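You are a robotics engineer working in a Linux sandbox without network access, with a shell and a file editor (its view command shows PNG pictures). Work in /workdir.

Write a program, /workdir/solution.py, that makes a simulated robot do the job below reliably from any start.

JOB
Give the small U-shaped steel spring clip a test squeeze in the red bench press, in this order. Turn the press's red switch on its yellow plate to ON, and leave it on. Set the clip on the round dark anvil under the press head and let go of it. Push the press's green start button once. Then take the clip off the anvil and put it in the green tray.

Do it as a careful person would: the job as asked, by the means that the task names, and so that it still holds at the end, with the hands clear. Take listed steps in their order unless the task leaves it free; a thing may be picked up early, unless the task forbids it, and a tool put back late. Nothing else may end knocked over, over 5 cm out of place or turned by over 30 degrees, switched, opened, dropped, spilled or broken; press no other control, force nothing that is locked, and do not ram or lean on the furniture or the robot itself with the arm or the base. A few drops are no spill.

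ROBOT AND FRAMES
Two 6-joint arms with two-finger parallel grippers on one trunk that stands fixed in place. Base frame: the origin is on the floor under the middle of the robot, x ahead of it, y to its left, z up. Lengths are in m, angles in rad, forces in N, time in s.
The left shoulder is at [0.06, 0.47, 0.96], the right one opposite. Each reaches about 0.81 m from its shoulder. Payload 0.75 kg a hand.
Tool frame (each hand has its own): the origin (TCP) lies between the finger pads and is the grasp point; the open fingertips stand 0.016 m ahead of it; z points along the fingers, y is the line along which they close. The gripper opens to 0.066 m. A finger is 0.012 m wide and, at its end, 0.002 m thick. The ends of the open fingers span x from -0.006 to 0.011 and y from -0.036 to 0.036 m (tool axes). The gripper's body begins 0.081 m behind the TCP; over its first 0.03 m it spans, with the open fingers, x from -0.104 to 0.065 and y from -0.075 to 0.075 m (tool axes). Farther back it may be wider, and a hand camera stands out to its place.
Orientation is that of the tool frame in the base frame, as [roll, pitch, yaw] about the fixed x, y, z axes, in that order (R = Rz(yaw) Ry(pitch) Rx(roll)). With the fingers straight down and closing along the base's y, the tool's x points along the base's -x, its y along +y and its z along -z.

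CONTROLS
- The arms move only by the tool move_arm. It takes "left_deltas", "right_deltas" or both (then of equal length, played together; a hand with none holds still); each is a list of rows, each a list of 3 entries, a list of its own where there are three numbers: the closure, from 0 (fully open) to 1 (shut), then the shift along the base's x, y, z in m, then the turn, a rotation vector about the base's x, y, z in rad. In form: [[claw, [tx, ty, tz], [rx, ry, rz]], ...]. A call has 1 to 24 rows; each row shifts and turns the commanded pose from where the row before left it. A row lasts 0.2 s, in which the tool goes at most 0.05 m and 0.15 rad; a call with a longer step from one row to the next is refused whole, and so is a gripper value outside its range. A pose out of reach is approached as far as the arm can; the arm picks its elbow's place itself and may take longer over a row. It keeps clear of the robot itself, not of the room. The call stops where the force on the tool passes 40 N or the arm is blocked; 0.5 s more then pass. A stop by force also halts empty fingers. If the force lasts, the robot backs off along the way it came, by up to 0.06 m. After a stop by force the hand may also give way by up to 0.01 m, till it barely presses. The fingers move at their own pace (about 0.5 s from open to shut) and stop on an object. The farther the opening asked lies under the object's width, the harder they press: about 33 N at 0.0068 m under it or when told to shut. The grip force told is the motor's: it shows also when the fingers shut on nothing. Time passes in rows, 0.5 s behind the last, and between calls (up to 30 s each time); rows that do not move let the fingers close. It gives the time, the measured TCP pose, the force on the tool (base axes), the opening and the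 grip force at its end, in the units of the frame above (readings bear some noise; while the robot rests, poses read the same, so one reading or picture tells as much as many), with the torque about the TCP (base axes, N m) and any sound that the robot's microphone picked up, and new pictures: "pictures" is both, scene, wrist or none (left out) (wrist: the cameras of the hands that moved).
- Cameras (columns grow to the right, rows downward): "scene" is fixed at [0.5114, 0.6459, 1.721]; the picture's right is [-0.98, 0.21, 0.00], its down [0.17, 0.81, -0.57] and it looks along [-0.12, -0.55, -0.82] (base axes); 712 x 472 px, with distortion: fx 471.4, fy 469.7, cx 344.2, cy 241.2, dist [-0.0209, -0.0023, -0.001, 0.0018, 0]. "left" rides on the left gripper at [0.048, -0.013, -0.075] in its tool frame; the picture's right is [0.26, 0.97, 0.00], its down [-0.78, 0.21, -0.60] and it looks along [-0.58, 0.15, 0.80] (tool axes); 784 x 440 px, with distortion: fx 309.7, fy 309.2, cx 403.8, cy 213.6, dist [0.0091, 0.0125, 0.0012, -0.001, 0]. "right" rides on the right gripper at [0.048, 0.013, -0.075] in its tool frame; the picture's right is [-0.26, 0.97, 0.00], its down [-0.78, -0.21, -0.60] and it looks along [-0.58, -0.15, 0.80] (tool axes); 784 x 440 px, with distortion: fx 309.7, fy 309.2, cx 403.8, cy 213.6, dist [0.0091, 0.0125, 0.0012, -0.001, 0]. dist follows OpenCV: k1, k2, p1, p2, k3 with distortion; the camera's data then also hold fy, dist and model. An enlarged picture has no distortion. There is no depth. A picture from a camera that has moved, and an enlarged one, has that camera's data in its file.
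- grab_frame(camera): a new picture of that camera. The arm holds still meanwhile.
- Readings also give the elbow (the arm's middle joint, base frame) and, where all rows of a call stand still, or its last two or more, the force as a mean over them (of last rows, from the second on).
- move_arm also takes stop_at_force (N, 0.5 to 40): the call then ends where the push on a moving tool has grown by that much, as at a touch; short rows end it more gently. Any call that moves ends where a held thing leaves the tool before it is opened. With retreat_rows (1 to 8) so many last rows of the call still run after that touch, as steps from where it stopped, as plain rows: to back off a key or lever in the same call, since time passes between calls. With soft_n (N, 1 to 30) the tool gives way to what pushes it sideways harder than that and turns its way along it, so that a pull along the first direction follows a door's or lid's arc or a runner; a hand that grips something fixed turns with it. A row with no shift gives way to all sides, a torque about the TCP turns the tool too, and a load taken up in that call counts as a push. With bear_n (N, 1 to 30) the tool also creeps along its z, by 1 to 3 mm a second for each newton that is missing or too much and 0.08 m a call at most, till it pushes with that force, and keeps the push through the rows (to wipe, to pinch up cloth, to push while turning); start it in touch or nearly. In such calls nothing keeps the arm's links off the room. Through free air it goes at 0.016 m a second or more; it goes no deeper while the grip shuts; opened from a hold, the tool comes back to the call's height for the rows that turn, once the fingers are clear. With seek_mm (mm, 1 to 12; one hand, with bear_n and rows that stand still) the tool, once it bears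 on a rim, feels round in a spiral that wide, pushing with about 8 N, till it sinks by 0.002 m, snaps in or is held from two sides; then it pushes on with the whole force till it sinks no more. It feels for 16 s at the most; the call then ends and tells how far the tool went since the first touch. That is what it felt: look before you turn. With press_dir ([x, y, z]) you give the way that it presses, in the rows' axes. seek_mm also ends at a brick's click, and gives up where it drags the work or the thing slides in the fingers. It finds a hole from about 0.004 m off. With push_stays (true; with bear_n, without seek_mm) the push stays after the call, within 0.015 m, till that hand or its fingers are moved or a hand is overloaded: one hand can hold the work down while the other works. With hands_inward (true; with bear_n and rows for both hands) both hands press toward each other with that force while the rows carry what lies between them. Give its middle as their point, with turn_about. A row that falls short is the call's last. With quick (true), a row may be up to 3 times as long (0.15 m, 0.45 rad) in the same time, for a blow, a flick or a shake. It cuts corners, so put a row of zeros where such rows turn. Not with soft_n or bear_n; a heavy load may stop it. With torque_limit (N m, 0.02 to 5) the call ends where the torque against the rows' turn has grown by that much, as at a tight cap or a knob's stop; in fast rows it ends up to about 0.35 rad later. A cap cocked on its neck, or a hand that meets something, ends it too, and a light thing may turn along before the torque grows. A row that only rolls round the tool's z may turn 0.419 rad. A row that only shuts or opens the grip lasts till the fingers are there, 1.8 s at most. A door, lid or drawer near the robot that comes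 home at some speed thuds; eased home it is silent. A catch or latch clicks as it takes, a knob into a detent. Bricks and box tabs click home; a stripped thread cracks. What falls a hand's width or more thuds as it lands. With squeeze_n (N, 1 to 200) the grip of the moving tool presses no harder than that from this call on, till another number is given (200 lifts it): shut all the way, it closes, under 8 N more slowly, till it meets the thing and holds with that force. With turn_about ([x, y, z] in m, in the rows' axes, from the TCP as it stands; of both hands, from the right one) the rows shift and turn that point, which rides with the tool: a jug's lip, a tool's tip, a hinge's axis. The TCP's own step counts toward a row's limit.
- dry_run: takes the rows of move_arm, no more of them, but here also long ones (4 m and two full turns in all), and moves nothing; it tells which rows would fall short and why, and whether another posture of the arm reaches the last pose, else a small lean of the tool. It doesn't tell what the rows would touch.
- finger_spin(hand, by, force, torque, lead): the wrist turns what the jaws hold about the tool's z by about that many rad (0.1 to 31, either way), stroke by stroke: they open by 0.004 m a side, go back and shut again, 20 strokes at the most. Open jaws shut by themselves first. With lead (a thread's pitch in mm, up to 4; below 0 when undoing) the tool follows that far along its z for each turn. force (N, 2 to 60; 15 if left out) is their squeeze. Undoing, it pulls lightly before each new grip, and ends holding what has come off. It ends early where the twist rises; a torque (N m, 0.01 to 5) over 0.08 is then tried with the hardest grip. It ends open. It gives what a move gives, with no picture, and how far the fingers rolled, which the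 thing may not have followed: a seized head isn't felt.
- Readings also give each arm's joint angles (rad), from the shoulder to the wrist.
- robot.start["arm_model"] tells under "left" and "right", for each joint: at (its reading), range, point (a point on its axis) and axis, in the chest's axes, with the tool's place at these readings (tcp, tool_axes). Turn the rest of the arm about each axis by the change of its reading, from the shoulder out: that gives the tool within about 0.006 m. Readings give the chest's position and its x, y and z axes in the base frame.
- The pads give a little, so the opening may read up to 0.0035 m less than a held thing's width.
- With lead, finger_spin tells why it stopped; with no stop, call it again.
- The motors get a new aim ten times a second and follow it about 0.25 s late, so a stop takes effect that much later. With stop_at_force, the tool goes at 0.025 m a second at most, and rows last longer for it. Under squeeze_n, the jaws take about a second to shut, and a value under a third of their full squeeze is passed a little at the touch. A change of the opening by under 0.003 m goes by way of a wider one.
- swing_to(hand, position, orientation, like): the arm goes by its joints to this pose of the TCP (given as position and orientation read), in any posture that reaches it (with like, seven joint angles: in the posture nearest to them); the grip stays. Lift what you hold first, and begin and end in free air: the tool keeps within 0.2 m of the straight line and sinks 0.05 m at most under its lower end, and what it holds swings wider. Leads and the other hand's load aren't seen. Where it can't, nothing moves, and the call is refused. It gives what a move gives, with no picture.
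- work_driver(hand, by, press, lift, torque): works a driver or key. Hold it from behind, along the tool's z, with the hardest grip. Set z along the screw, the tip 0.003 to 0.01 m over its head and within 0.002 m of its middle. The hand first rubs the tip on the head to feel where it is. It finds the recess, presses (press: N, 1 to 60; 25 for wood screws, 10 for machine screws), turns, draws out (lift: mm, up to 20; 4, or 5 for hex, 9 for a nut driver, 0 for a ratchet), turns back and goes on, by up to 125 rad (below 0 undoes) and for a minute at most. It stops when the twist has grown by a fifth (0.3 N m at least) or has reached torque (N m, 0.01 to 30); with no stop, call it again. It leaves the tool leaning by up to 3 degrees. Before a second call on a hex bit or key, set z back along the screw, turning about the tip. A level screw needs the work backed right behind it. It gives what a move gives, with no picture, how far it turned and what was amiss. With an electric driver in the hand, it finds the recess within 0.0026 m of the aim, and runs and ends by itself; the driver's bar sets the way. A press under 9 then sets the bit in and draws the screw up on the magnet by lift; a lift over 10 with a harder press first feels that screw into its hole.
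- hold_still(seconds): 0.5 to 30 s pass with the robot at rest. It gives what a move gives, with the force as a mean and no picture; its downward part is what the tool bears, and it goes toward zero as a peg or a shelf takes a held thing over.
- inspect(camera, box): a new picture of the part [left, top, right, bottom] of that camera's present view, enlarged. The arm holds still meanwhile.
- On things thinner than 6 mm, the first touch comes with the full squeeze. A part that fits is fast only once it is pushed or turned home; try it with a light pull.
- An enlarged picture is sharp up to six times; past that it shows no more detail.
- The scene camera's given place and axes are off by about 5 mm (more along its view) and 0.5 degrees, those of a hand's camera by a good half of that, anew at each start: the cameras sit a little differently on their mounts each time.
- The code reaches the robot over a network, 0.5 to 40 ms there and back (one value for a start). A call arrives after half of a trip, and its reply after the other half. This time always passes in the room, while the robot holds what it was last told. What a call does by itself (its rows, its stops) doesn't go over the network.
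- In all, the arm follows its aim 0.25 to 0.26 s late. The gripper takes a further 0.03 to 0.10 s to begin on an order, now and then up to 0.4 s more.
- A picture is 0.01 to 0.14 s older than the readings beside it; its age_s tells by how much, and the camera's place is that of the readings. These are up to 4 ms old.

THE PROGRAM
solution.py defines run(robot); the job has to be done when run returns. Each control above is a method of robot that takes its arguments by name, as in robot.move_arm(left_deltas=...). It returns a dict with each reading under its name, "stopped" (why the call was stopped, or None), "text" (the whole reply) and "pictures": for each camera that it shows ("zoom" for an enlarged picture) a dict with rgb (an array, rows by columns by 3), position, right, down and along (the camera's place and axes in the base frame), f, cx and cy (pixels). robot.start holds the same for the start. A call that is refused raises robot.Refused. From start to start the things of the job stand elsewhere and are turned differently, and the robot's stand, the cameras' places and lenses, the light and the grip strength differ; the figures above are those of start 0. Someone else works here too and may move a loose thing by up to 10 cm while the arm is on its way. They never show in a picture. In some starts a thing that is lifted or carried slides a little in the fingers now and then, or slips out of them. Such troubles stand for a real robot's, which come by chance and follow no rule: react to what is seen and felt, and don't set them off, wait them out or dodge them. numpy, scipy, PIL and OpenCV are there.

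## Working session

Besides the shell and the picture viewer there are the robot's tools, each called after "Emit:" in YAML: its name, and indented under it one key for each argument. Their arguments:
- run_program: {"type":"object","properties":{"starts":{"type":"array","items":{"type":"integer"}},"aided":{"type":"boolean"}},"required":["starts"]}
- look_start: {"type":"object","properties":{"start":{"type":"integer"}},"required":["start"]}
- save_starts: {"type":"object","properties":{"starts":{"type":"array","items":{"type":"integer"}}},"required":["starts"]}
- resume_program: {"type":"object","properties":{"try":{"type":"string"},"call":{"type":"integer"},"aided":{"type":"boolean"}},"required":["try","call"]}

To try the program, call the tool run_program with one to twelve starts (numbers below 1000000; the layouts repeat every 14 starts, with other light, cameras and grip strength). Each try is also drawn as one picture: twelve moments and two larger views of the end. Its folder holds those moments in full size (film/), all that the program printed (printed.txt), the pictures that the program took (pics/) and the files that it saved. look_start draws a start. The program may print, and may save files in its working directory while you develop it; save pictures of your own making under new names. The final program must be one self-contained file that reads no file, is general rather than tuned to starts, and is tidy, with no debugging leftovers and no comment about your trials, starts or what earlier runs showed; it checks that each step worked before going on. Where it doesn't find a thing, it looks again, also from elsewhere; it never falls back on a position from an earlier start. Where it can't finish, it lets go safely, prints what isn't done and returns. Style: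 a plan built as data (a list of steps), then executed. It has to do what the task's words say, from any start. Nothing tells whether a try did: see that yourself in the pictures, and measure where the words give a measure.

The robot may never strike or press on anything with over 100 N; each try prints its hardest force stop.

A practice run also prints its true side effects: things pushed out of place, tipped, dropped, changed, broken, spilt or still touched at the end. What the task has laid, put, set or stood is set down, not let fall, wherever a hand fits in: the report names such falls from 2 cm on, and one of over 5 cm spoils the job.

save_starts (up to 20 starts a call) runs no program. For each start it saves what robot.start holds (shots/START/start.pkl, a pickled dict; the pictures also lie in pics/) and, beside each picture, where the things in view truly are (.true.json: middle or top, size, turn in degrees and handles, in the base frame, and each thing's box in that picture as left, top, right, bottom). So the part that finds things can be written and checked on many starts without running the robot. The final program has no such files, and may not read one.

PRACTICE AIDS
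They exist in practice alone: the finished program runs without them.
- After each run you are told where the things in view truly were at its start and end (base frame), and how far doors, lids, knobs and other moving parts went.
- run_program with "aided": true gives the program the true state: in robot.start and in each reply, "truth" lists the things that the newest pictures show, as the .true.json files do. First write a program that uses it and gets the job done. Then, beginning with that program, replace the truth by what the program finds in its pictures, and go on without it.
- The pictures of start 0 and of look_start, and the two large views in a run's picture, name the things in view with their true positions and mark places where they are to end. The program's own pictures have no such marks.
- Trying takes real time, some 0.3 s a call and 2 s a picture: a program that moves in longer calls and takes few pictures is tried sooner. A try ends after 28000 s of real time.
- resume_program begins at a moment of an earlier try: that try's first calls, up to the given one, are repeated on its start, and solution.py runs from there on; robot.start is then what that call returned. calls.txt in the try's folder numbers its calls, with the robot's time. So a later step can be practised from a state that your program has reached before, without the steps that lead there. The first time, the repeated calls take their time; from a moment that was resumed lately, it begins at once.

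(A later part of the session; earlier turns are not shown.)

```bash
cd /workdir && cat parts/4_cell.py
```

```text
# ---------------------------------------------------------------- what is where

USUAL_BENCH_HEIGHT = 0.86
JOINT_ERRORS = deg([1.5, 1, 1, 3, 1.5, 2])
JOINT_DRIFT = deg([0.3, 0.4, 0.4, 0.6, 0.5, 0.5])       # between two far-apart postures
SCENE_ERRORS = [0.004, 0.004, 0.007, 0.007, 0.007, 0.007]
LENS_ERRORS = [0.002, 0.002, 0.002, 0.004, 0.004, 0.004]
HELD_ERRORS = [0.01, 0.0005, 0.01, 0.002, 0.2, 0.002]
LOOSE = [0.03, 0.03, 0.3]                               # a place and an angle that are about to be fitted
WIDE = (14, 10, 7, 5, 4, 3, 3)                          # pixels searched round each edge, pass by pass
SHAPES = {"press": (PRESS, RED, [-20, 20]), "tray": (TRAY, GREEN, [0, 45, 90, 135])}     # and angles to try
TILE = 0.06


class Cell:
    """Where the things and the hands are, kept up to date from pictures."""

    def __init__(self, robot):
        self.robot = robot
        self.belief = Belief(left=JOINT_ERRORS, right=JOINT_ERRORS, scene=SCENE_ERRORS,
                             bench=[1], press=LOOSE, tray=LOOSE, clip=LOOSE)
        self.belief.reset("bench", USUAL_BENCH_HEIGHT, [0.006])
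        self.arms = [Arm(robot, side, self.belief) for side in ("left", "right")]
        self.scene = View(robot.start["pictures"]["scene"])
        self.known = set()                      # the things whose place is known
        self.rest, self.support = UPRIGHT, 0.0  # how the clip lies, and how far above the bench

    @property
    def bench(self):
        return self.belief["bench"][0]

    def frame(self, name, belief=None):
        belief = belief or self.belief
        x, y, yaw = np.moveaxis(belief[name], -1, 0)
        base = shift(x, y, belief["bench"][..., 0]) @ turn(Z, yaw)
        return base @ {"press": shift(z=-BENCH), "tray": np.eye(4), "clip": shift(z=self.support) @ RESTS[self.rest]}[name]

    def local(self, name, points):
        return apply(inv(self.frame(name)), points)

    def ground(self, points):
        """Height above the bench of what lies under each point."""
        press, tray = self.local("press", points)[:, :2], self.local("tray", points)[:, :2]
        return np.select([norm(press, axis=1) < ANVIL_RADIUS,
                          ((press > PRESS_BODY.low[:2]) & (press < PRESS_BODY.high[:2])).all(1),
                          (np.abs(tray) < TRAY_HALF[:2]).all(1) & ("tray" in self.known)],
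                         [-BENCH, DECK - BENCH, TRAY_FLOOR], 0.0)

    def gaps(self, points, spare=()):
        """Distance from each point to the nearest known thing, up to 0.1."""
        gap = np.minimum(points[..., 2] - self.bench, 0.1)
        for name, solids in (("press", PRESS), ("tray", TRAY_WALLS), ("clip", [CLIP_BOX])):
            solids = [s for s in solids if s not in spare]
            if name in self.known and solids:
                local = self.local(name, points).astype(np.float32)
                near = Solid(box(np.min([s.low for s in solids], 0), np.max([s.high for s in solids], 0))
                             ).distance(local) < gap
                gap[near] = np.minimum(gap[near], np.min([s.distance(local[near]) for s in solids], 0))
        return gap

    # Pictures. view.eye(belief) is the camera's pose.

    def scene_view(self, middle=None, radius=0.0):
        """A picture from the fixed camera with the arms left out; enlarged round a point, if one is given."""
        if middle is None:
            picture = self.robot.grab_frame(camera="scene")["pictures"]["scene"]
        else:
            seen = apply(inv(self.scene.told), [middle])[0]
            half = max(radius * self.scene.focus[0] / max(seen[2], 0.1), 45) * np.array([1.2, 0.9])
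            low, high = (np.clip(self.scene.pixels(seen) + s * half, 0, self.scene.size - 1) for s in (-1, 1))
            if (high - low).min() < 40:
                return None
            picture = self.robot.inspect(camera="scene", box=[int(v) for v in (*low, *high)])["pictures"]["zoom"]
        view = View(picture)
        view.eye = lambda belief: view.told @ twist(belief["scene"])
        into = inv(view.eye(self.belief))
        for arm in self.arms:
            joints = np.array([arm.shoulder - (0, 0, 0.12), arm.shoulder, *arm.links(arm.joints),
                               (arm.tool @ shift(z=-0.12))[:3, 3]])
            limbs = [np.vstack([box(p - 0.035, p + 0.035) for p in pair]) for pair in zip(joints, joints[1:])]
            for part in limbs + [apply(arm.tool, p) for p in HAND_PARTS + both_fingers(FINGER, arm.opening)]:
                view.hide(apply(into, part), int(0.012 * view.focus[0]))
        return view

    def hand_view(self, arm):
        """A picture from a hand's camera with the fingers left out."""
        view = View(self.robot.grab_frame(camera=arm.side)["pictures"][arm.side])
        reading = arm.reading = arm.solve(view.told @ arm.lens)
        if arm.last_look is not None:
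            self.belief.widen(arm.side, JOINT_DRIFT * np.clip(norm(reading - arm.last_look), 0.2, 1))
        arm.last_look = reading
        if arm.opening > OPEN - 0.001:
            self.adjust_lens(arm, view)
        view.tool = arm.lens_error @ arm.lens
        view.eye = lambda belief: arm.forward(reading + belief[arm.side]) @ inv(view.tool)
        for finger in both_fingers(FINGER, arm.opening):
            view.hide(apply(view.tool, finger), 6)
        return view

    def adjust_lens(self, arm, view):
        """Find how the camera sits on the hand from the open fingers, seen against their lightest backgrounds."""
        arm.finger_pictures = arm.finger_pictures[-5:] + [view.grey]
        merged = copy.copy(view)
        merged.grey = np.percentile(arm.finger_pictures, 75, axis=0).astype(np.float32)
        fit = Belief(lens=LENS_ERRORS).fit(merged, lambda b: twist(b["lens"]) @ arm.lens,
                                           finger_borders(merged, arm.opening), (25, 20) + WIDE)
        if fit.share > 0.45:
            arm.lens_error = twist(fit.mean)

    def placer(self, view, name):
        return lambda belief: inv(view.eye(belief)) @ self.frame(name, belief)

    # The press and the tray

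    def find(self, view, name):
        """Search a picture for the press or the tray by its colour, and fit it."""
        solids, colour, yaws = SHAPES[name]
        if name == "tray":
            view = view.without(PRESS, self.placer(view, "press")(self.belief), 4)
        middle = np.mean([s.points.mean(0) for s in solids if s.colour == colour], 0)
        mask = cv2.morphologyEx((view.colours == colour).astype(np.uint8), cv2.MORPH_OPEN, np.ones((5, 5)))
        _, _, stats, centres = cv2.connectedComponentsWithStats(mask)
        eye, height = view.eye(self.belief), self.frame(name)[2, 3]
        fits = []
        for blob in np.argsort(-stats[1:, 4])[:3] + 1:
            ray = eye[:3, :3] @ view.rays(centres[blob])
            if stats[blob, 4] < 400 or ray[2] > -0.05:
                continue
            spot = eye[:3, 3] + ray * (height + middle[2] - eye[2, 3]) / ray[2]
            starts = inv(eye) @ pose(position=spot) @ turn(Z, deg(yaws)) @ pose(position=-middle)
            for start in starts:
                transform = overlay(view, solids, start, sliding(middle), (0.04, 0.04, 0.2))[0]
                belief = self.belief.restarted(name, flat(eye @ transform), LOOSE)
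                fits.append(belief.fit(view, self.placer(view, name), colour_borders(view, solids), WIDE))
        fits = [f for f in fits if f.share > 0.5 and f.count > 30]
        if fits:
            self.belief.adopt(max(fits, key=lambda f: f.share * f.count ** 0.5))
            self.known.add(name)
        return bool(fits)

    def sight_press(self, view):
        """Correct a hand's place from the press in its picture."""
        place = self.placer(view, "press")
        start = place(self.belief)
        swivelled = overlay(view, PRESS, start, lambda t, v: twist((0, 0, 0, *v)) @ t, (0.04, 0.04, 0.04))[0]
        fits = [self.belief.fit(view, place, colour_borders(view, PRESS), WIDE, guess) for guess in (None, swivelled)]
        fit = max(fits, key=lambda f: f.share)
        good = fit.share > 0.5 and fit.count > 30
        if good:
            self.belief.adopt(fit)
        return good

    def switch_angle(self, view):
        """The angle of the white mark on the switch's bar, or None."""
        angle, radius = deg(np.arange(-70, 71, 2)), np.linspace(0.006, 0.015, 8)
        place = self.placer(view, "press")(self.belief)
        whiteness = view.smooth.min(2)
        scores = []
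        for dy, dz in zip(*grid(*[np.arange(-0.002, 0.0021, 0.001)] * 2)):
            marks = place @ pose(position=SWITCH + (0, dy, dz)) @ turn(X, angle)
            mark, left, right = (view.sample(whiteness, view.pixels(apply(marks, np.stack(grid([0], [y], radius), -1))))
                                 for y in (0, 0.003, -0.003))
            scores.append((mark - np.maximum(left, right)).mean(1))
        scores = np.max(scores, 0)
        self.quality = scores.max()
        return angle[scores.argmax()] if scores.max() > 15 else None

    # The clip

    def spot_clip(self, view, middle, radius, rests=range(len(RESTS))):
        """Search a picture for the clip, lying near a point in one of some ways, and fit it."""
        eye = view.eye(self.belief)
        maps = edge_maps(view, 0.0025 * view.focus[0] / norm(middle - eye[:3, 3]))
        rest, yaw = grid(rests, deg(np.arange(0, 360, 12)))
        spots = self.open_spots(view, middle, radius, maps)
        tiles = np.unique(np.floor((spots - middle) / TILE + 0.5), axis=0, return_inverse=True)[1].ravel()
        guesses = []
        for tile in set(tiles):
            group = spots[tiles == tile]
            transforms = inv(eye) @ pose(position=group.mean(0)) @ turn(Z, yaw) @ RESTS[rest]
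            scores = clip_scores(view, maps, transforms, (group - group.mean(0)) @ eye[:3, :3])
            guesses += [(scores[i].max(), rest[i], group[scores[i].argmax()], yaw[i])
                        for i in np.argsort(-scores.max(1))[:12]]
        before, fits = (self.rest, self.support), []
        for _, self.rest, spot, angle in distinct(guesses, 8):
            self.support = spot[2] - self.bench
            belief = self.belief.restarted("clip", (*spot[:2], angle), LOOSE)
            fits.append((*fit_clip(belief, view, self.placer(view, "clip")), self.rest, self.support))
        quality, fit, self.rest, self.support = max(fits, key=lambda f: f[0], default=(0, None, *before))
        self.quality = (round(quality, 2), fit and round(fit.share, 2), fit and fit.count)
        if quality < 0.3 or fit.share < 0.55:
            self.rest, self.support = before
            return False
        self.belief.adopt(fit)
        self.known.add("clip")
        return True

    def expect_clip(self, place):
        self.rest = np.argmax(RESTS[:, Z, :3] @ place[Z, :3])
        foot = place @ inv(RESTS[self.rest])
        self.support = self.ground(foot[None, :3, 3])[0]
        self.belief.reset("clip", flat(foot), LOOSE)

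    def sight_held(self, arm, view):
        """Find how the clip sits between the fingers, in which it may have slid and tilted."""
        pitch, across = deg(np.arange(-48, 49, 6)), np.arange(-0.018, 0.019, 0.002)
        offsets = np.stack(grid(across, [0], across), -1)
        maps = edge_maps(view, 0.002 * view.focus[0] / norm(view.tool[:3, 3]))
        scores = clip_scores(view, maps, view.tool @ turn(Y, pitch) @ arm.held, offsets @ view.tool[:3, :3].T)
        guesses = [(*offsets[scores[i].argmax()], 0, pitch[i], 0) for i in np.argsort(-scores.max(1))[:4]]
        unknown = Belief(slide=HELD_ERRORS)
        quality, fit = max((fit_clip(unknown.restarted("slide", guess, HELD_ERRORS), view,
                                     lambda b: view.tool @ twist(b["slide"]) @ arm.held)
                            for guess in [np.zeros(6)] + guesses), key=lambda f: f[0])
        self.quality = (round(quality, 2), fit and round(fit.share, 2), fit and fit.count)
        if fit.share > 0.5:
            arm.held = twist(fit.mean) @ arm.held
        return fit.share > 0.5

    def open_spots(self, view, middle, radius, maps):
        """Points near a middle where the clip could lie, in sight and with edges round them."""
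        steps = np.arange(-radius, radius + 0.001, 0.003)
        spots = np.stack(grid(middle[0] + steps, middle[1] + steps, [self.bench]), -1)
        spots[:, 2] += self.ground(spots)
        eye, centres = view.eye(self.belief), spots + (0, 0, 0.015)
        seen = apply(inv(eye), centres)
        size = int(0.03 * view.focus[0] / norm(middle - eye[:3, 3])) + 1
        edges = np.array([view.at(cv2.blur(m, (size, size)), view.pixels(seen)) for m in maps])
        busy = np.max([np.minimum(edges, np.roll(edges, k, 0)) for k in (3, 4)], (0, 1)) > 0.02
        keep = busy & (seen[:, 2] > 0.04) & view.shows(view.pixels(seen)) & (self.gaps(centres, [CLIP_BOX]) > 0.006)
        spots, tops = spots[keep], centres[keep] + (0, 0, 0.01)
        for name, solids in (("press", PRESS), ("tray", TRAY_WALLS)):
            start = self.local(name, [eye[:3, 3]])[0]
            keep = first_hit(solids, start, self.local(name, tops) - start)[0] > 1
            spots, tops = spots[keep], tops[keep]
        return spots


def fit_clip(belief, view, place):
    """The clip's edges fitted to a picture: the quality of the fit, and the fit."""
    millimetre = 0.001 * view.focus[0] / norm(place(belief)[:3, 3])
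    reaches = [max(int(round(mm * millimetre)), 2) for mm in (4, 3, 2, 1.5, 1, 1)]
    fit = belief.fit(view, place, clip_borders(view), reaches, tolerance=max(0.7 * millimetre, 0.8))
    return fit.count * (fit.share - 0.4) / 100, fit


def distinct(guesses, count):
    """The best guesses at the clip's rest, spot and angle, without near repeats."""
    kept = []
    for guess in sorted(guesses, key=lambda g: -g[0]):
        if len(kept) < count and not any(guess[1] == k[1] and norm(guess[2] - k[2]) < 0.004
                                         and np.cos(guess[3] - k[3]) > 0.95 for k in kept):
            kept.append(guess)
    return kept


def sliding(middle):
    """Moves of a model on the bench: two shifts, and a turn about its middle."""
    return lambda t, v: t @ pose(position=middle + (v[0], v[1], 0)) @ turn(Z, v[2]) @ pose(position=-middle)


def flat(transform):
    return transform[0, 3], transform[1, 3], np.arctan2(transform[1, 0], transform[0, 0])
```

```bash
cd /workdir && cat parts/5_plan.py
```

```text
# ---------------------------------------------------------------- choosing poses, grips and paths

STANDOFF, LIFT = 0.07, 0.006
DETOURS = [(0, 0), (0, 0.05), (0, 0.12), (0, 0.2), (0.06, 0.02), (0.1, 0.1), (0.18, 0.16)]     # back, up
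TRANSFER_COST = 3.0
SPAN = 2 * CLIP_HALF[Y]
Grip = namedtuple("Grip", "tool width cost")    # the tool's pose in the clip's frame


def tip_at(depth):
    """Puts the fingertips so far past the origin."""
    return pose(position=(0, 0, depth) - FINGERTIP)


def all_grips():
    """Across both legs, deep or shallow; across the edges of one leg; or on the faces of one leg."""
    angle, roll = grid(deg(np.arange(5, 360, 10)), [0, np.pi])
    around = turn(Y, angle) @ turn(Z, roll)
    kinds = [(shift(z=0.008) @ around @ tip_at(0.008), SPAN, 0), (around @ tip_at(0.004), SPAN, 1)]
    for leg in np.array([1, -1]) * (SPAN - SHEET) / 2:
        kinds += [(shift(y=leg, z=0.004) @ turn(Z, deg(90)) @ around @ tip_at(0.01), 2 * CLIP_HALF[X], 2),
                  (shift(y=leg, z=0.007) @ around @ tip_at(0.008), SHEET, 4)]
    grips = Grip(np.vstack([k[0] for k in kinds]), *np.repeat([k[1:] for k in kinds], len(angle), 0).T)
    through_base = (grips.width == SHEET) & (grips.tool[:, Z, Z] > 0.3)
    return Grip(*(a[~through_base] for a in grips))


GRIPS = all_grips()


def backed(tool, distance=STANDOFF):
    """A pose just off the ground and back along the fingers."""
    return shift(z=LIFT) @ tool @ shift(z=-distance)


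def clearance(cell, arm, q, opening, spare=(), held=None):
    """The least gap between the things and an arm in each of some postures."""
    tool, (elbow, wrist) = arm.forward(q), arm.links(q)
    limbs = [elbow + t * (wrist - elbow) for t in (0.4, 0.6, 0.8, 1)] + [wrist + 0.04 * tool[..., :3, 2]]
    small = np.vstack(both_fingers(FINGER_SKIN, opening) + ([] if held is None else [apply(held, CLIP_SKIN)]))
    return np.min([cell.gaps(np.stack(limbs, -2), spare).min(-1) - 0.038,
                   cell.gaps(apply(tool, HAND_SKIN), spare).min(-1),
                   cell.gaps(apply(tool, small), spare).min(-1) + 0.004], 0)


def pose_costs(cell, arm, tools, opening, spare=(), room=0.012):
    """Cost of going through each of some runs of poses: awkward postures and tight gaps count."""
    q = arm.solve(tools)
    cost = arm.strain(q).max(1) + 0.05 * (q[:, 0, 3] ** 2 + q[:, 0, 5] ** 2)
    cost[np.isnan(cost) | (np.abs(np.diff(q, axis=1)) > 1).any((1, 2))] = np.inf
    for stage in range(q.shape[1]):
        left = np.flatnonzero(np.isfinite(cost))
        for part in np.array_split(left, len(left) // 2000 + 1) if len(left) else ():
            gap = clearance(cell, arm, q[part, stage], opening, spare)
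            cost[part] += np.where(gap > room * 0.45, (room / np.maximum(gap, 1e-3)) ** 2 / q.shape[1], np.inf)
    return cost


def cheapest(costs, what):
    if not np.isfinite(costs).any():
        raise Trouble(f"there is no way to {what}")
    return np.unravel_index(np.argmin(costs), np.shape(costs))


def travel(cell, arm, goal):
    """Go to a pose through free air; a held clip stays low and over the bench."""
    def detours(q):
        tool = arm.forward(q)
        inward = unit((arm.shoulder - tool[:3, 3]) * (1, 1, 0))
        others = arm.solve(pose(position=[back * inward + (0, 0, up) for back, up in DETOURS[1:]]) @ tool)
        return [q, *others[np.isfinite(arm.strain(others))]]
    start, end = arm.joints, arm.solve(goal)
    if not np.isfinite(end).all():
        raise Trouble("a pose is out of reach")
    paths = np.array([(start, a, b, end) for a in detours(start) for b in detours(end)])
    q = np.linspace(paths[:, :-1], paths[:, 1:], 20, axis=2)
    gap = clearance(cell, arm, q, arm.opening, held=arm.held)
    risk = (0.04 / np.maximum(gap, 0.002)) ** 2
    points = arm.forward(q)[..., :3, 3]
    if arm.held is not None:
        risk += 10 * (points[..., 2] - cell.bench) + 200 * np.maximum(-0.15 - cell.local("press", points)[..., 0], 0)
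    cost = (norm(np.diff(paths, axis=1), axis=2) * (1 + risk.mean(2))).sum(1)
    cost[gap.min((1, 2)) < min(0.012, gap[0, 0, 0] - 0.002, gap[0, -1, -1] - 0.002)] = np.inf
    best, = cheapest(cost, f"move the {arm.side} arm there")
    for stop, room in zip(paths[best, 1:], gap[best].min(1)):
        if np.abs(stop - arm.joints).max() > 0.005:
            arm.follow(stop, FAST if room > 0.035 and arm.held is None else STEADY)
    arm.settle(goal, 0.004)


def viewpoints(cell, arm, target, distance, dip):
    """Poses from which a hand's camera sees a point, dipped about so much, and their costs."""
    heading, dips, roll, far = grid(deg(np.arange(-90, 91, 15)), deg(np.arange(20, 101, 10)), [0, np.pi], [1, 1.4, 2])
    tools = pose(position=target) @ pointing(heading, dips, roll) @ shift(0.2 * (distance * far - 0.1), 0, -distance * far)
    cost = pose_costs(cell, arm, tools[:, None], OPEN, room=0.05) + (dips - dip) ** 2 + 0.3 * heading ** 2 + far
    sight = np.linspace(target, (tools @ inv(arm.lens))[:, :3, 3], 20)[2:]
    return tools, cost + 5 * (cell.gaps(sight, [CLIP_BOX]).min(0) < 0)


def placements(spots, rests):
    """Poses of the clip lying on each spot in each of some ways, turned all round."""
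    spot, yaw, rest = grid(np.arange(len(spots)), deg(np.arange(0, 360, 15)), rests)
    return pose(position=spots[spot]) @ turn(Z, yaw) @ RESTS[rest]


def free_spots(cell):
    """Clear spots on the bench beside the press, where the clip can be set down and gripped anew."""
    side = np.sign(cell.local("press", [cell.frame("tray")[:3, 3]])[0, Y])
    spots = apply(cell.frame("press"), np.stack(grid([-0.12, -0.04], side * np.arange(0.2, 0.45, 0.06), [BENCH]), -1))
    gap = cell.gaps(spots + (0, 0, 0.06), [CLIP_BOX])
    return spots[(gap > 0.045) & (cell.ground(spots) == 0)][:6]


def grip_costs(cell, arm, places, wanted=True):
    """Cost of holding the clip by each wanted grip at each place."""
    tools = places[:, None] @ GRIPS.tool
    cost = np.full(tools.shape[:2], np.inf)
    under_ram = (norm(cell.local("press", places[:, :3, 3])[:, :2], axis=1) < 0.02) & (places[:, Z, Z] > 0.9)
    for width in set(GRIPS.width):
        keep = (tools[..., Z, Z] < -0.3) & (np.abs(tools[..., Z, Y]) < 0.2) & (GRIPS.width == width) & wanted
        if width < SPAN:
            keep[under_ram] = False             # only the gap between the legs may pass under the ram
        runs = np.stack([tools[keep], backed(tools[keep], 0.025), backed(tools[keep])], 1)
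        cost[keep] = pose_costs(cell, arm, runs, wide_for(width), [CLIP_BOX])
    return cost + GRIPS.cost / 2


def wide_for(width):
    return min(width + 0.0225, OPEN)


def next_transfer(cell, targets, surcharge):
    """The arm, grip and place that begin the cheapest chain of transfers from where the clip is to a target."""
    ends = np.vstack([cell.frame("clip")[None], targets])
    end_costs = [grip_costs(cell, arm, ends) for arm in cell.arms]
    for thorough in (False, True):
        rests = {UPRIGHT, cell.rest, ON_EDGE} if thorough else {UPRIGHT}
        stops = placements(free_spots(cell), sorted(rests))
        costs = np.array([np.vstack([c, grip_costs(cell, arm, stops, thorough | np.isfinite(c).any(0))])
                          for arm, c in zip(cell.arms, end_costs)])
        to_go = np.r_[np.inf, surcharge + np.zeros(len(targets)), np.full(len(stops), np.inf)]
        for _ in range(4):
            onward = (costs + to_go[:, None]).min(1, keepdims=True)
            to_go[len(ends):] = (costs + onward).min((0, 2))[len(ends):] + TRANSFER_COST
        total = costs[:, :1] + costs + to_go[:, None]
        if np.isfinite(total).any():
            break
    arm, place, grip = cheapest(total, "move the clip on from where it lies")
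    cell.total = total.min()
    return cell.arms[arm], Grip(*(a[grip] for a in GRIPS)), np.vstack([ends, stops])[place]
```

```bash
cd /workdir && cat parts/6_job.py; cat dev/build.sh dev/foot.py dev/spy.py dev/replay.py
```

```text
# ---------------------------------------------------------------- the job

class Job:
    """The steps. Each looks at how things stand, so it can be made again after trouble."""

    def __init__(self, robot):
        self.robot, self.cell = robot, Cell(robot)
        self.sighted = set()                    # sides of the arms whose errors have been measured

    # Moving about and looking

    def park(self, arm):
        goal = pose(position=arm.shoulder + (0.18, 0, 0.21)) @ pointing(0, deg(90))
        if norm(difference(arm.tool, goal)[0]) > 0.06:
            travel(self.cell, arm, goal)

    def engage(self, arm):
        """Clear the other arm away, and measure this one's errors before it goes near anything."""
        for other in self.cell.arms:
            if other is not arm:
                self.park(other)
        if arm.side not in self.sighted:
            front = apply(self.cell.frame("press"), [(-0.05, 0, 0)])[0]
            if not any(self.cell.sight_press(view) for view in self.look_round(arm, front, 0.22, deg(50), 3)):
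                raise Trouble(f"the {arm.side} hand's camera does not find the press")
            self.sighted.add(arm.side)

    def look_round(self, arm, target, distance, dip, count):
        """Pictures of a point from several sides."""
        tools, cost = viewpoints(self.cell, arm, target, distance, dip)
        eyes = (tools @ inv(arm.lens))[:, :3, 3]
        for _ in range(count):
            if np.isfinite(cost).any():
                best = np.argmin(cost)
                travel(self.cell, arm, tools[best])
                yield self.cell.hand_view(arm)
                cost[norm(eyes - eyes[best], axis=1) < 0.1] = np.inf

    def look_at_press(self, arm):
        view = self.cell.hand_view(arm)
        if not self.cell.sight_press(view):
            raise Trouble("the press is not seen where it should be")
        return view

    def best_run(self, runs, surcharge, opening, spare, what):
        """The arm and the run of poses, given in the press's frame, that cost least."""
        costs = [pose_costs(self.cell, arm, self.cell.frame("press") @ runs, opening, spare) + surcharge
                 for arm in self.cell.arms]
        arm, best = cheapest(costs, what)
        return self.cell.arms[arm], runs[best]

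    def locate_clip(self):
        """Look for the clip, first where it was last, with the fixed camera and then with those on the hands."""
        cell = self.cell
        areas = apply(cell.frame("press"), np.stack(grid([-0.06, 0.16], np.arange(-0.22, 0.7, 0.22), [BENCH]), -1))
        last = cell.frame("clip")[:3, 3] if cell.belief["clip"].any() else apply(cell.frame("press"), [(-0.06, 0.25, BENCH)])[0]
        areas = [last, *areas[np.argsort(norm(areas - last, axis=1))]]
        cell.known.discard("clip")
        for arm in cell.arms:
            self.park(arm)
        cell.find(cell.scene_view(), "tray")
        for area in areas:
            view = cell.scene_view(area, 0.15)
            if view and cell.spot_clip(view, area, 0.125):
                view = cell.scene_view(cell.frame("clip")[:3, 3], 0.05)
                if view and cell.spot_clip(view, cell.frame("clip")[:3, 3], 0.012):
                    return
                cell.known.discard("clip")
        for area in areas:
            arm = min(cell.arms, key=lambda a: viewpoints(cell, a, area, 0.2, deg(70))[1].min())
            self.engage(arm)
            for view in self.look_round(arm, area, 0.2, deg(70), 1):
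                cell.sight_press(view)
                if cell.spot_clip(view, area, 0.125):
                    return
        raise Trouble("the clip is not to be seen")

    # Handling the clip

    def pick(self, arm, grip):
        cell = self.cell
        self.engage(arm)
        planned = cell.frame("clip")
        travel(cell, arm, backed(planned @ grip.tool))
        for distance in (0.035, None):
            view = cell.hand_view(arm)
            cell.sight_press(view)
            if not cell.spot_clip(view, cell.frame("clip")[:3, 3], 0.024, [cell.rest]):
                cell.known.discard("clip")
                raise Trouble("the clip is no longer where it was")
            move, spin = difference(planned, cell.frame("clip"))
            goal = cell.frame("clip") @ grip.tool
            runs = np.array([[goal, backed(goal, 0.035)]])
            if norm(spin) > 0.35 or np.isinf(pose_costs(cell, arm, runs, wide_for(grip.width), [CLIP_BOX], 0.006)):
                raise Trouble("the clip lies otherwise than was thought")
            if distance:
                arm.reach(backed(goal, distance))
        if wide_for(grip.width) < OPEN:
            arm.grip(wide_for(grip.width))
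        arm.reach(goal)
        seat = inv(grip.tool) @ inv(cell.frame("clip")) @ arm.tool
        arm.grip(0)
        if not -0.0045 < arm.opening - grip.width < 0.003:
            raise Trouble("the fingers missed the clip")
        arm.held = inv(grip.tool @ shift(seat[X, 3], 0, seat[Z, 3]) @ turn(Y, seat[X, Z]))
        cell.known.discard("clip")
        arm.follow(arm.line(backed(goal, 0)), SLOW)
        arm.follow(arm.line(backed(goal)), SLOW)

    def put(self, arm, place, width):
        """Set the held clip down; the place is a function, as every look moves what is known."""
        cell = self.cell
        travel(cell, arm, backed(place() @ inv(arm.held)))
        for distance in (0.025, 0):
            view = cell.hand_view(arm)
            cell.sight_held(arm, view)
            cell.sight_press(view.without([CLIP_BOX], view.tool @ arm.held, 4))
            goal = place() @ inv(arm.held)
            arm.reach(backed(goal, distance))
        arm.follow(arm.line(shift(z=-0.001) @ goal), SLOW, touching=True)
        cell.expect_clip(place())
        arm.held = None
        arm.grip(wide_for(width))
        arm.follow(arm.line(backed(arm.tool, 0.03)), SLOW)
        arm.follow(arm.line(backed(goal)), SLOW)
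        arm.grip(OPEN)
        view = cell.hand_view(arm)
        cell.sight_press(view)
        if not cell.spot_clip(view, cell.frame("clip")[:3, 3], 0.024, [cell.rest]):
            raise Trouble("the clip does not stand where it was set down")

    def bring(self, name, targets, surcharge, arrived):
        """Move the clip, in as many transfers as it takes, to one of some poses in a thing's frame."""
        cell = self.cell
        for _ in range(6):
            if "clip" not in cell.known:
                self.locate_clip()
            if arrived():
                return
            arm, grip, place = next_transfer(cell, cell.frame(name) @ targets, surcharge)
            anchor = "tray" if cell.ground(place[None, :3, 3])[0] == TRAY_FLOOR else "press"
            local = inv(cell.frame(anchor)) @ place
            self.pick(arm, grip)
            self.put(arm, lambda: cell.frame(anchor) @ local, grip.width)
        raise Trouble("the clip does not get there")

    # The steps

    def survey(self):
        cell = self.cell
        cell.find(cell.scene_view(), "press")
        for arm in cell.arms:
            self.park(arm)
        view = cell.scene_view()
        for name in ("press", "tray"):
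            if not cell.find(view, name):
                raise Trouble(f"the {name} is not to be seen")
        self.locate_clip()

    def switch_on(self):
        cell = self.cell
        first, dip, roll = grid(deg([-45, -35, -25]), deg(np.arange(35, 66, 5)), [0, np.pi])
        angles = np.linspace(first, SWITCH_ON + deg(6), 9).T
        sweeps = (pose(position=SWITCH + (0.013, 0, 0)) @ turn(X, angles) @ (pointing(0, dip, roll) @ tip_at(0.004))[:, None])
        runs = np.concatenate([sweeps[:, :1] @ shift(z=-STANDOFF), sweeps, sweeps[:, -1:] @ shift(z=-STANDOFF)], 1)
        arm, run = self.best_run(runs, 3 * (first - first.min()) + dip, 0.03, [BAR, KNOB], "turn the switch")
        self.engage(arm)
        travel(cell, arm, cell.frame("press") @ run[0])
        angle = cell.switch_angle(self.look_at_press(arm))
        if angle is not None and angle > SWITCH_ON - deg(8):
            return
        arm.reach(cell.frame("press") @ run[1] @ shift(z=-0.04))
        self.look_at_press(arm)
        arm.grip(0.03)
        arm.reach(cell.frame("press") @ run[1])
        arm.grip(0)
        if not 0.004 < arm.opening < 0.018:
            raise Trouble("the fingers missed the switch")
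        for tool in run[2:-1]:
            arm.follow(arm.solve(cell.frame("press") @ tool), STEADY, touching=True)
        arm.grip(0.03)
        arm.follow(arm.line(cell.frame("press") @ run[-1]), SLOW)
        arm.grip(OPEN)
        angle = cell.switch_angle(self.look_at_press(arm))
        if angle is None or angle < SWITCH_ON - deg(8):
            raise Trouble("the switch is not seen at ON")

    def load(self):
        def on_anvil():
            return self.cell.rest == UPRIGHT and norm(self.cell.local("press", [self.cell.frame("clip")[:3, 3]])[0, :2]) < 0.007
        targets = placements(np.zeros((1, 3)), [UPRIGHT])
        self.bring("press", targets, np.abs(targets[:, Y, X]), on_anvil)

    def start_press(self):
        cell = self.cell
        heading, dip, roll = grid(deg(np.arange(-30, 31, 10)), deg([25, 30, 35, 40]), [0, np.pi])
        touch = pose(position=BUTTON) @ pointing(heading, dip, roll) @ tip_at(0)
        runs = np.stack([touch @ shift(z=-STANDOFF), shift(x=-0.012) @ touch, touch], 1)
        arm, run = self.best_run(runs, 3 * heading ** 2 + dip, 0, [CAP], "push the button")
        self.engage(arm)
        travel(cell, arm, cell.frame("press") @ run[0])
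        self.look_at_press(arm)
        arm.reach(cell.frame("press") @ run[2] @ shift(z=-0.035))
        self.look_at_press(arm)
        arm.grip(0)
        arm.reach(cell.frame("press") @ run[1])
        arm.follow(arm.line(cell.frame("press") @ shift(x=0.014) @ run[2]), SLOW, touching=True)
        arm.follow(arm.line(cell.frame("press") @ run[1]), SLOW)
        arm.follow(arm.line(cell.frame("press") @ run[0]), SLOW)
        arm.grip(OPEN)
        self.look_at_press(arm)

    def unload(self):
        def in_tray():
            return self.cell.support < 0.01 and (np.abs(self.cell.local("tray", [self.cell.frame("clip")[:3, 3]])[0, :2]) < TRAY_HALF[:2] - TRAY_WALL).all()
        spots = np.stack(grid([-0.08, -0.04, 0, 0.04, 0.08], [-0.035, 0, 0.035], [TRAY_FLOOR]), -1)
        targets = placements(spots, [UPRIGHT])
        self.bring("tray", targets, 5 * norm(targets[:, :2, 3], axis=1), in_tray)

    def clear_hands(self):
        for arm in self.cell.arms:
            self.park(arm)

    def recover(self):
        """Let go of whatever the fingers hold, and draw back."""
        for arm in self.cell.arms:
            arm.held = None
            if arm.closure:
                arm.grip(OPEN)


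PLAN = [("find the press, the tray and the clip", Job.survey),
        ("turn the switch to ON", Job.switch_on),
        ("set the clip on the anvil", Job.load),
        ("push the start button", Job.start_press),
        ("put the clip in the tray", Job.unload),
        ("clear the hands", Job.clear_hands)]


def run(robot):
    job = Job(robot)
    for number, (name, step) in enumerate(PLAN):
        for _ in range(1):
            try:
                step(job)
                break
            except Trouble as trouble:
                print(f"Trouble, trying to {name}: {trouble}.")
                job.recover()
        else:
            print("Not done:", "; ".join(name for name, _ in PLAN[number:]))
            return
    print("Done.")
#!/bin/bash
# build.sh [footer]: joins the parts into solution.py; core.py is the importable copy
cd /workdir; cat parts/[0-9]*.py > dev/core.py; cp dev/core.py solution.py
if [ -n "$1" ]; then cat dev/$1 >> solution.py; fi
python3 -m py_compile solution.py


# ==== development footer
import sys as _sys
_sys.path.insert(0, "/workdir/dev")
import spy as _spy
_run = run
def run(robot):
    _spy.go(globals(), _run, robot)
"""Development logging: writes log.txt and log.pkl (pictures, state, truth) into the run folder."""
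import pickle,time,copy,traceback,numpy as np
def go(G,run,robot):
    np.set_printoptions(precision=1,suppress=True,linewidth=200)
    f=open('log.txt','w'); t0=time.time(); S=dict(n=0,pic=0,truth={},last=None,clock=0,job=None); recs=[]
    def L(*a): print('%4.0f c%-3d %5.1f'%(time.time()-t0,S['n'],S['clock']),*a,file=f); f.flush()
    def note(r):
        for t in r.get('truth') or []: S['truth'][t['name']]=t
        S['clock']=r.get('clock',S['clock'])
    note(robot.start)
    class Proxy:
        start=robot.start; Refused=robot.Refused
        def __getattr__(s,name):
            def call(**k):
                r=getattr(robot,name)(**k); S['n']+=1; note(r)
                if r.get('pictures'): S['pic']+=1; S['last']=list(r['pictures'].values())[0]
                if name in('move_arm','hold_still'):
                    extra={k2:v for k2,v in r.items() if not k2.startswith(('left','right','chest')) and k2 not in('clock','text','truth','pictures','stops so far') and v}
                    h='left' if 'left_deltas' in k else 'right'; rows=k.get(h+'_deltas',[])
                    L('    ',name,h[0],len(rows),'claw %.2f'%(rows[-1][0] if rows else 0),'w %.1f'%(1e3*r[h+'_gripper_width']),'F',np.array(r[h+'_ft_force']),extra or '')
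                return r
            return call
    Cell,Job,Arm=G['Cell'],G['Job'],G['Arm']
    def state(c): return dict(mean=c.belief.mean.copy(),cov=c.belief.cov.copy(),known=set(c.known),rest=c.rest,support=c.support,arms=[{k:copy.copy(getattr(a,k)) for k in('reading','opening','held','lens','lens_error')} for a in c.arms])
    def cliperr(c):
        t=S['truth'].get('u-shaped spacer'); a=S['truth'].get('rivet anvil')
        if not t or not a or 'top' not in a: return 'at %s'%(c.frame('clip')[:3,3]*1e3)
        e=c.local('press',[c.frame('clip')[:3,3]])[0]-(np.array(t['centre'])-a['top'])
        return 'err %s yaw %.1f (true %s %s tilt %s)'%(e*1e3,(np.degrees(c.belief['clip'][2]-c.belief['press'][2])-t['yaw']+180)%360-180,(np.array(t['centre'])-a['top'])*1e3,t['yaw'],t.get('tilt'))
    def wrap(cls,name,after,before=None):
        if not hasattr(cls,name) and not (isinstance(cls,dict) and name in cls): return
        fn=cls[name] if isinstance(cls,dict) else getattr(cls,name)
        def w(*a,**k):
            pre=before(*a,**k) if before else None; t=time.time()
            r=fn(*a,**k)
            if after: after(r,pre,time.time()-t,*a,**k)
            return r
        if isinstance(cls,dict): cls[name]=w
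        else: setattr(cls,name,w)
    def viewed(r,pre,t,c,*a,**k):
        if r is not None: r.pic=S['last']; r.no=S['pic']; r.side=a[0].side if a and hasattr(a[0],'side') else None; r.truth=copy.deepcopy(S['truth'])
    wrap(Cell,'scene_view',viewed); wrap(Cell,'hand_view',viewed)
    def rec(kind,view,pre,args,res): recs.append(dict(kind=kind,pic=view.pic,no=view.no,side=view.side,state=pre,args=args,res=res,truth=view.truth,hidden=np.packbits(view.hidden)))
    wrap(Cell,'find',lambda r,pre,t,c,v,n:(rec('find',v,pre,n,r),L('find',n,'#%d'%v.no,r,c.belief[n]*[1e3,1e3,57.3],'t%.1f'%t)),lambda c,*a:state(c))
    last={}
    wrap(G['Belief'],'fit',lambda r,*a,**k:last.setdefault('fits',[]).append(r))
    def sp(r,pre,t,c,v):
        rec('press',v,pre,None,r); arm=[a for a in c.arms if a.side==v.side][0]; b=copy.copy(c.belief); b.mean=pre['mean']
        rel=lambda b:(np.linalg.inv(c.frame('press',b))@arm.forward(arm.reading+b[arm.side]))
        m,s=G['difference'](rel(b),rel(c.belief))
        L('press #%d'%v.no,r,['%.2f/%d'%(x.share,x.count) for x in last['fits'][-2:]],'moved',m*1e3,np.degrees(s),'dq',np.degrees(c.belief[arm.side]),'lens',arm.lens_error[:3,3]*1e3,'t%.1f'%t)
    wrap(Cell,'sight_press',sp,lambda c,*a:state(c))
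    wrap(Cell,'spot_clip',lambda r,pre,t,c,v,*a,**k:(rec('clip',v,pre,a,r),L('clip #%d'%v.no,v.side,r,'q %.2f %.2f %d'%tuple(x or 0 for x in getattr(c,'quality',(0,0,0))),'rest',c.rest,cliperr(c) if r else '','t%.1f'%t)),lambda c,*a,**k:state(c))
    def sh(r,pre,t,c,arm,v):
        rec('held',v,pre,None,r); h=pre['arms'][c.arms.index(arm)]['held']; m,s=G['difference'](h,arm.held); L('held #%d'%v.no,r,'q %.2f %.2f %d'%tuple(x or 0 for x in getattr(c,'quality',(0,0,0))),'slid',m*1e3,np.degrees(s),'t%.1f'%t)
    wrap(Cell,'sight_held',sh,lambda c,*a:state(c))
    wrap(Cell,'switch_angle',lambda r,pre,t,c,v:(rec('switch',v,pre,None,r),L('switch #%d'%v.no,None if r is None else round(np.degrees(r)),'q %.0f'%getattr(c,'quality',-1),'true',S['truth'].get('rivet press power switch',{}).get('now'))),lambda c,*a:state(c))
    def d(arm,T): return '(%.2f,%.2f,%.2f) h%.0f d%.0f q%s'%(*T[:3,3],np.degrees(np.arctan2(T[1,2],T[0,2])),np.degrees(np.arcsin(-T[2,2])),np.degrees(arm.solve(T)).round().astype(int))
    wrap(G,'next_transfer',lambda r,pre,t,c,*a:L('PLAN',r[0].side,'w%.0f'%(r[1].width*1e3),d(r[0],c.frame('clip')@r[1].tool),'->',d(r[0],r[2]@r[1].tool),'tot %.1f t%.1f'%(getattr(c,'total',-1),t)))
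    wrap(G,'travel',None,lambda c,arm,goal,*a,**k:L('travel',arm.side,d(arm,goal)))
    def st(r,pre,t,arm,goal,*a):
        m,s=G['difference'](arm.tool,goal); L('  settled',m*1e3,np.degrees(s))
    wrap(Arm,'settle',st)
    moves=[]
    def fo(r,pre,t,arm,path,pace,touching=False):
        aim=np.atleast_2d(path)[-1]-arm.belief[arm.side]; moves.append(dict(side=arm.side,aim=aim,c0=pre[0],r0=pre[1],c1=arm.command,r1=arm.reading,touching=touching,n=S['n']))
        if touching: L('   touch err',np.degrees(aim-arm.reading),G['difference'](arm.tool,arm.forward(np.atleast_2d(path)[-1]))[0]*1e3,{k[-9:]:v.get('now') for k,v in S['truth'].items() if k.startswith('rivet') and 'now' in v})
    wrap(Arm,'follow',fo,lambda arm,*a,**k:(arm.command,arm.reading))
    for n in('pick','put','locate_clip','recover'): wrap(Job,n,None,lambda *a,n=n,**k:L('==',n))
    saves={}
    def dump(job):
        c=job.cell
        return copy.deepcopy(dict(cell={k:v for k,v in vars(c).items() if k not in('robot','arms','scene','belief')},mean=c.belief.mean,cov=c.belief.cov,
            arms=[{k:v for k,v in vars(a).items() if k not in('robot','belief')} for a in c.arms],job={k:v for k,v in vars(job).items() if k not in('robot','cell')}))
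    import os
    if os.path.exists('/workdir/dev/resume.txt') and robot.start.get('clock',0)>0:
        run_name,call=open('/workdir/dev/resume.txt').read().split(); old=pickle.load(open(f'/workdir/runs/{run_name}/log.pkl','rb')); name,sv=old['saves'][int(call)]
        Proxy.start=old['start']; note(old['start']); note(robot.start); init=Job.__init__
        def init2(job,r):
            init(job,r); c=job.cell; vars(c).update(sv['cell']); c.belief.mean,c.belief.cov=sv['mean'],sv['cov']; vars(job).update(sv['job'])
            for a,v in zip(c.arms,sv['arms']): vars(a).update(v)
        Job.__init__=init2; del G['PLAN'][:[p[0] for p in G['PLAN']].index(name)]; S['n']=int(call); del old
    for i,step in enumerate(G['PLAN']):
        def w(job,*a,fn=step[1],name=step[0]):
            L('=====',name); saves[S['n']]=(name,dump(job))
            return fn(job,*a)
        G['PLAN'][i]=(step[0],w,*step[2:])
    def pr(*a): L('PRINT',*a); print(*a)
    G['print']=pr
    try: run(Proxy())
    except Exception: L(traceback.format_exc()); print(traceback.format_exc()[-600:])
    finally:
        L('end'); pickle.dump(dict(start=Proxy.start,recs=recs,moves=moves,saves=saves),open('log.pkl','wb'))
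import sys,pickle,time,os; sys.path.insert(0,'/workdir/dev')
from dr import *
import core
np.set_printoptions(precision=1,suppress=True,linewidth=190)
class R:
    def __init__(s,start): s.start=start
def load(run):
    log=pickle.load(open(f'/workdir/runs/{run}/log.pkl','rb')); log['cell']=Cell(R(log['start'])); return log
def restore(log,rec):
    c=log['cell']; st=rec['state']; c.belief.mean,c.belief.cov=st['mean'].copy(),st['cov'].copy(); c.known=set(st['known']); c.rest,c.support=st['rest'],st['support']
    for a,v in zip(c.arms,st['arms']): vars(a).update(v)
    v=View(rec['pic']); v.hidden=np.unpackbits(rec['hidden'])[:v.hidden.size].reshape(v.hidden.shape).copy(); arm=None
    if rec['side']:
        arm=[a for a in c.arms if a.side==rec['side']][0]; reading=arm.reading; v.tool=arm.lens_error@arm.lens
        v.eye=lambda b: arm.forward(reading+b[arm.side])@inv(v.tool)
    else: v.eye=lambda b: v.told@twist(b['scene'])
    return c,v,arm
def mont(ims,cols,scale=1):
    w=int(max(i.size[0] for i in ims)*scale);h=int(max(i.size[1] for i in ims)*scale)
    M=Image.new('RGB',(w*cols,h*((len(ims)+cols-1)//cols)))
    for k,i in enumerate(ims): M.paste(i.resize((int(i.size[0]*scale),int(i.size[1]*scale)),Image.LANCZOS),((k%cols)*w,(k//cols)*h))
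    M.save('/tmp/v.png')
if __name__=='__main__':
    ims=[]
    for spec in sys.argv[1:]:
        run,nos=spec.split(':'); log=load(run)
        for no in nos.split(','):
            for rec in [r for r in log['recs'] if r['no']==int(no) and r['kind'] in('clip','held')]:
                c,v,arm=restore(log,rec)
                if rec['kind']=='clip': ok=c.spot_clip(v,*rec['args']); T=c.placer(v,'clip')(c.belief)
                else: ok=c.sight_held(arm,v); T=v.tool@arm.held
                print(no,rec['kind'],ok,'q %.2f %.2f %d'%tuple(x or 0 for x in c.quality),'grain %.1f'%v.grain,c.belief['clip']*[1e3,1e3,57.3])
                v.rgb=np.where(v.hidden[...,None]>0,v.rgb*.6+(0,0,60),v.rgb).astype(np.uint8)
                ims.append(Image.fromarray(v.rgb)); ims.append(draw_match(v,clip_borders(v),T,2,3,280,None))
    mont(ims,2 if len(ims)<6 else 4,1 if len(ims)<6 else .62)
```

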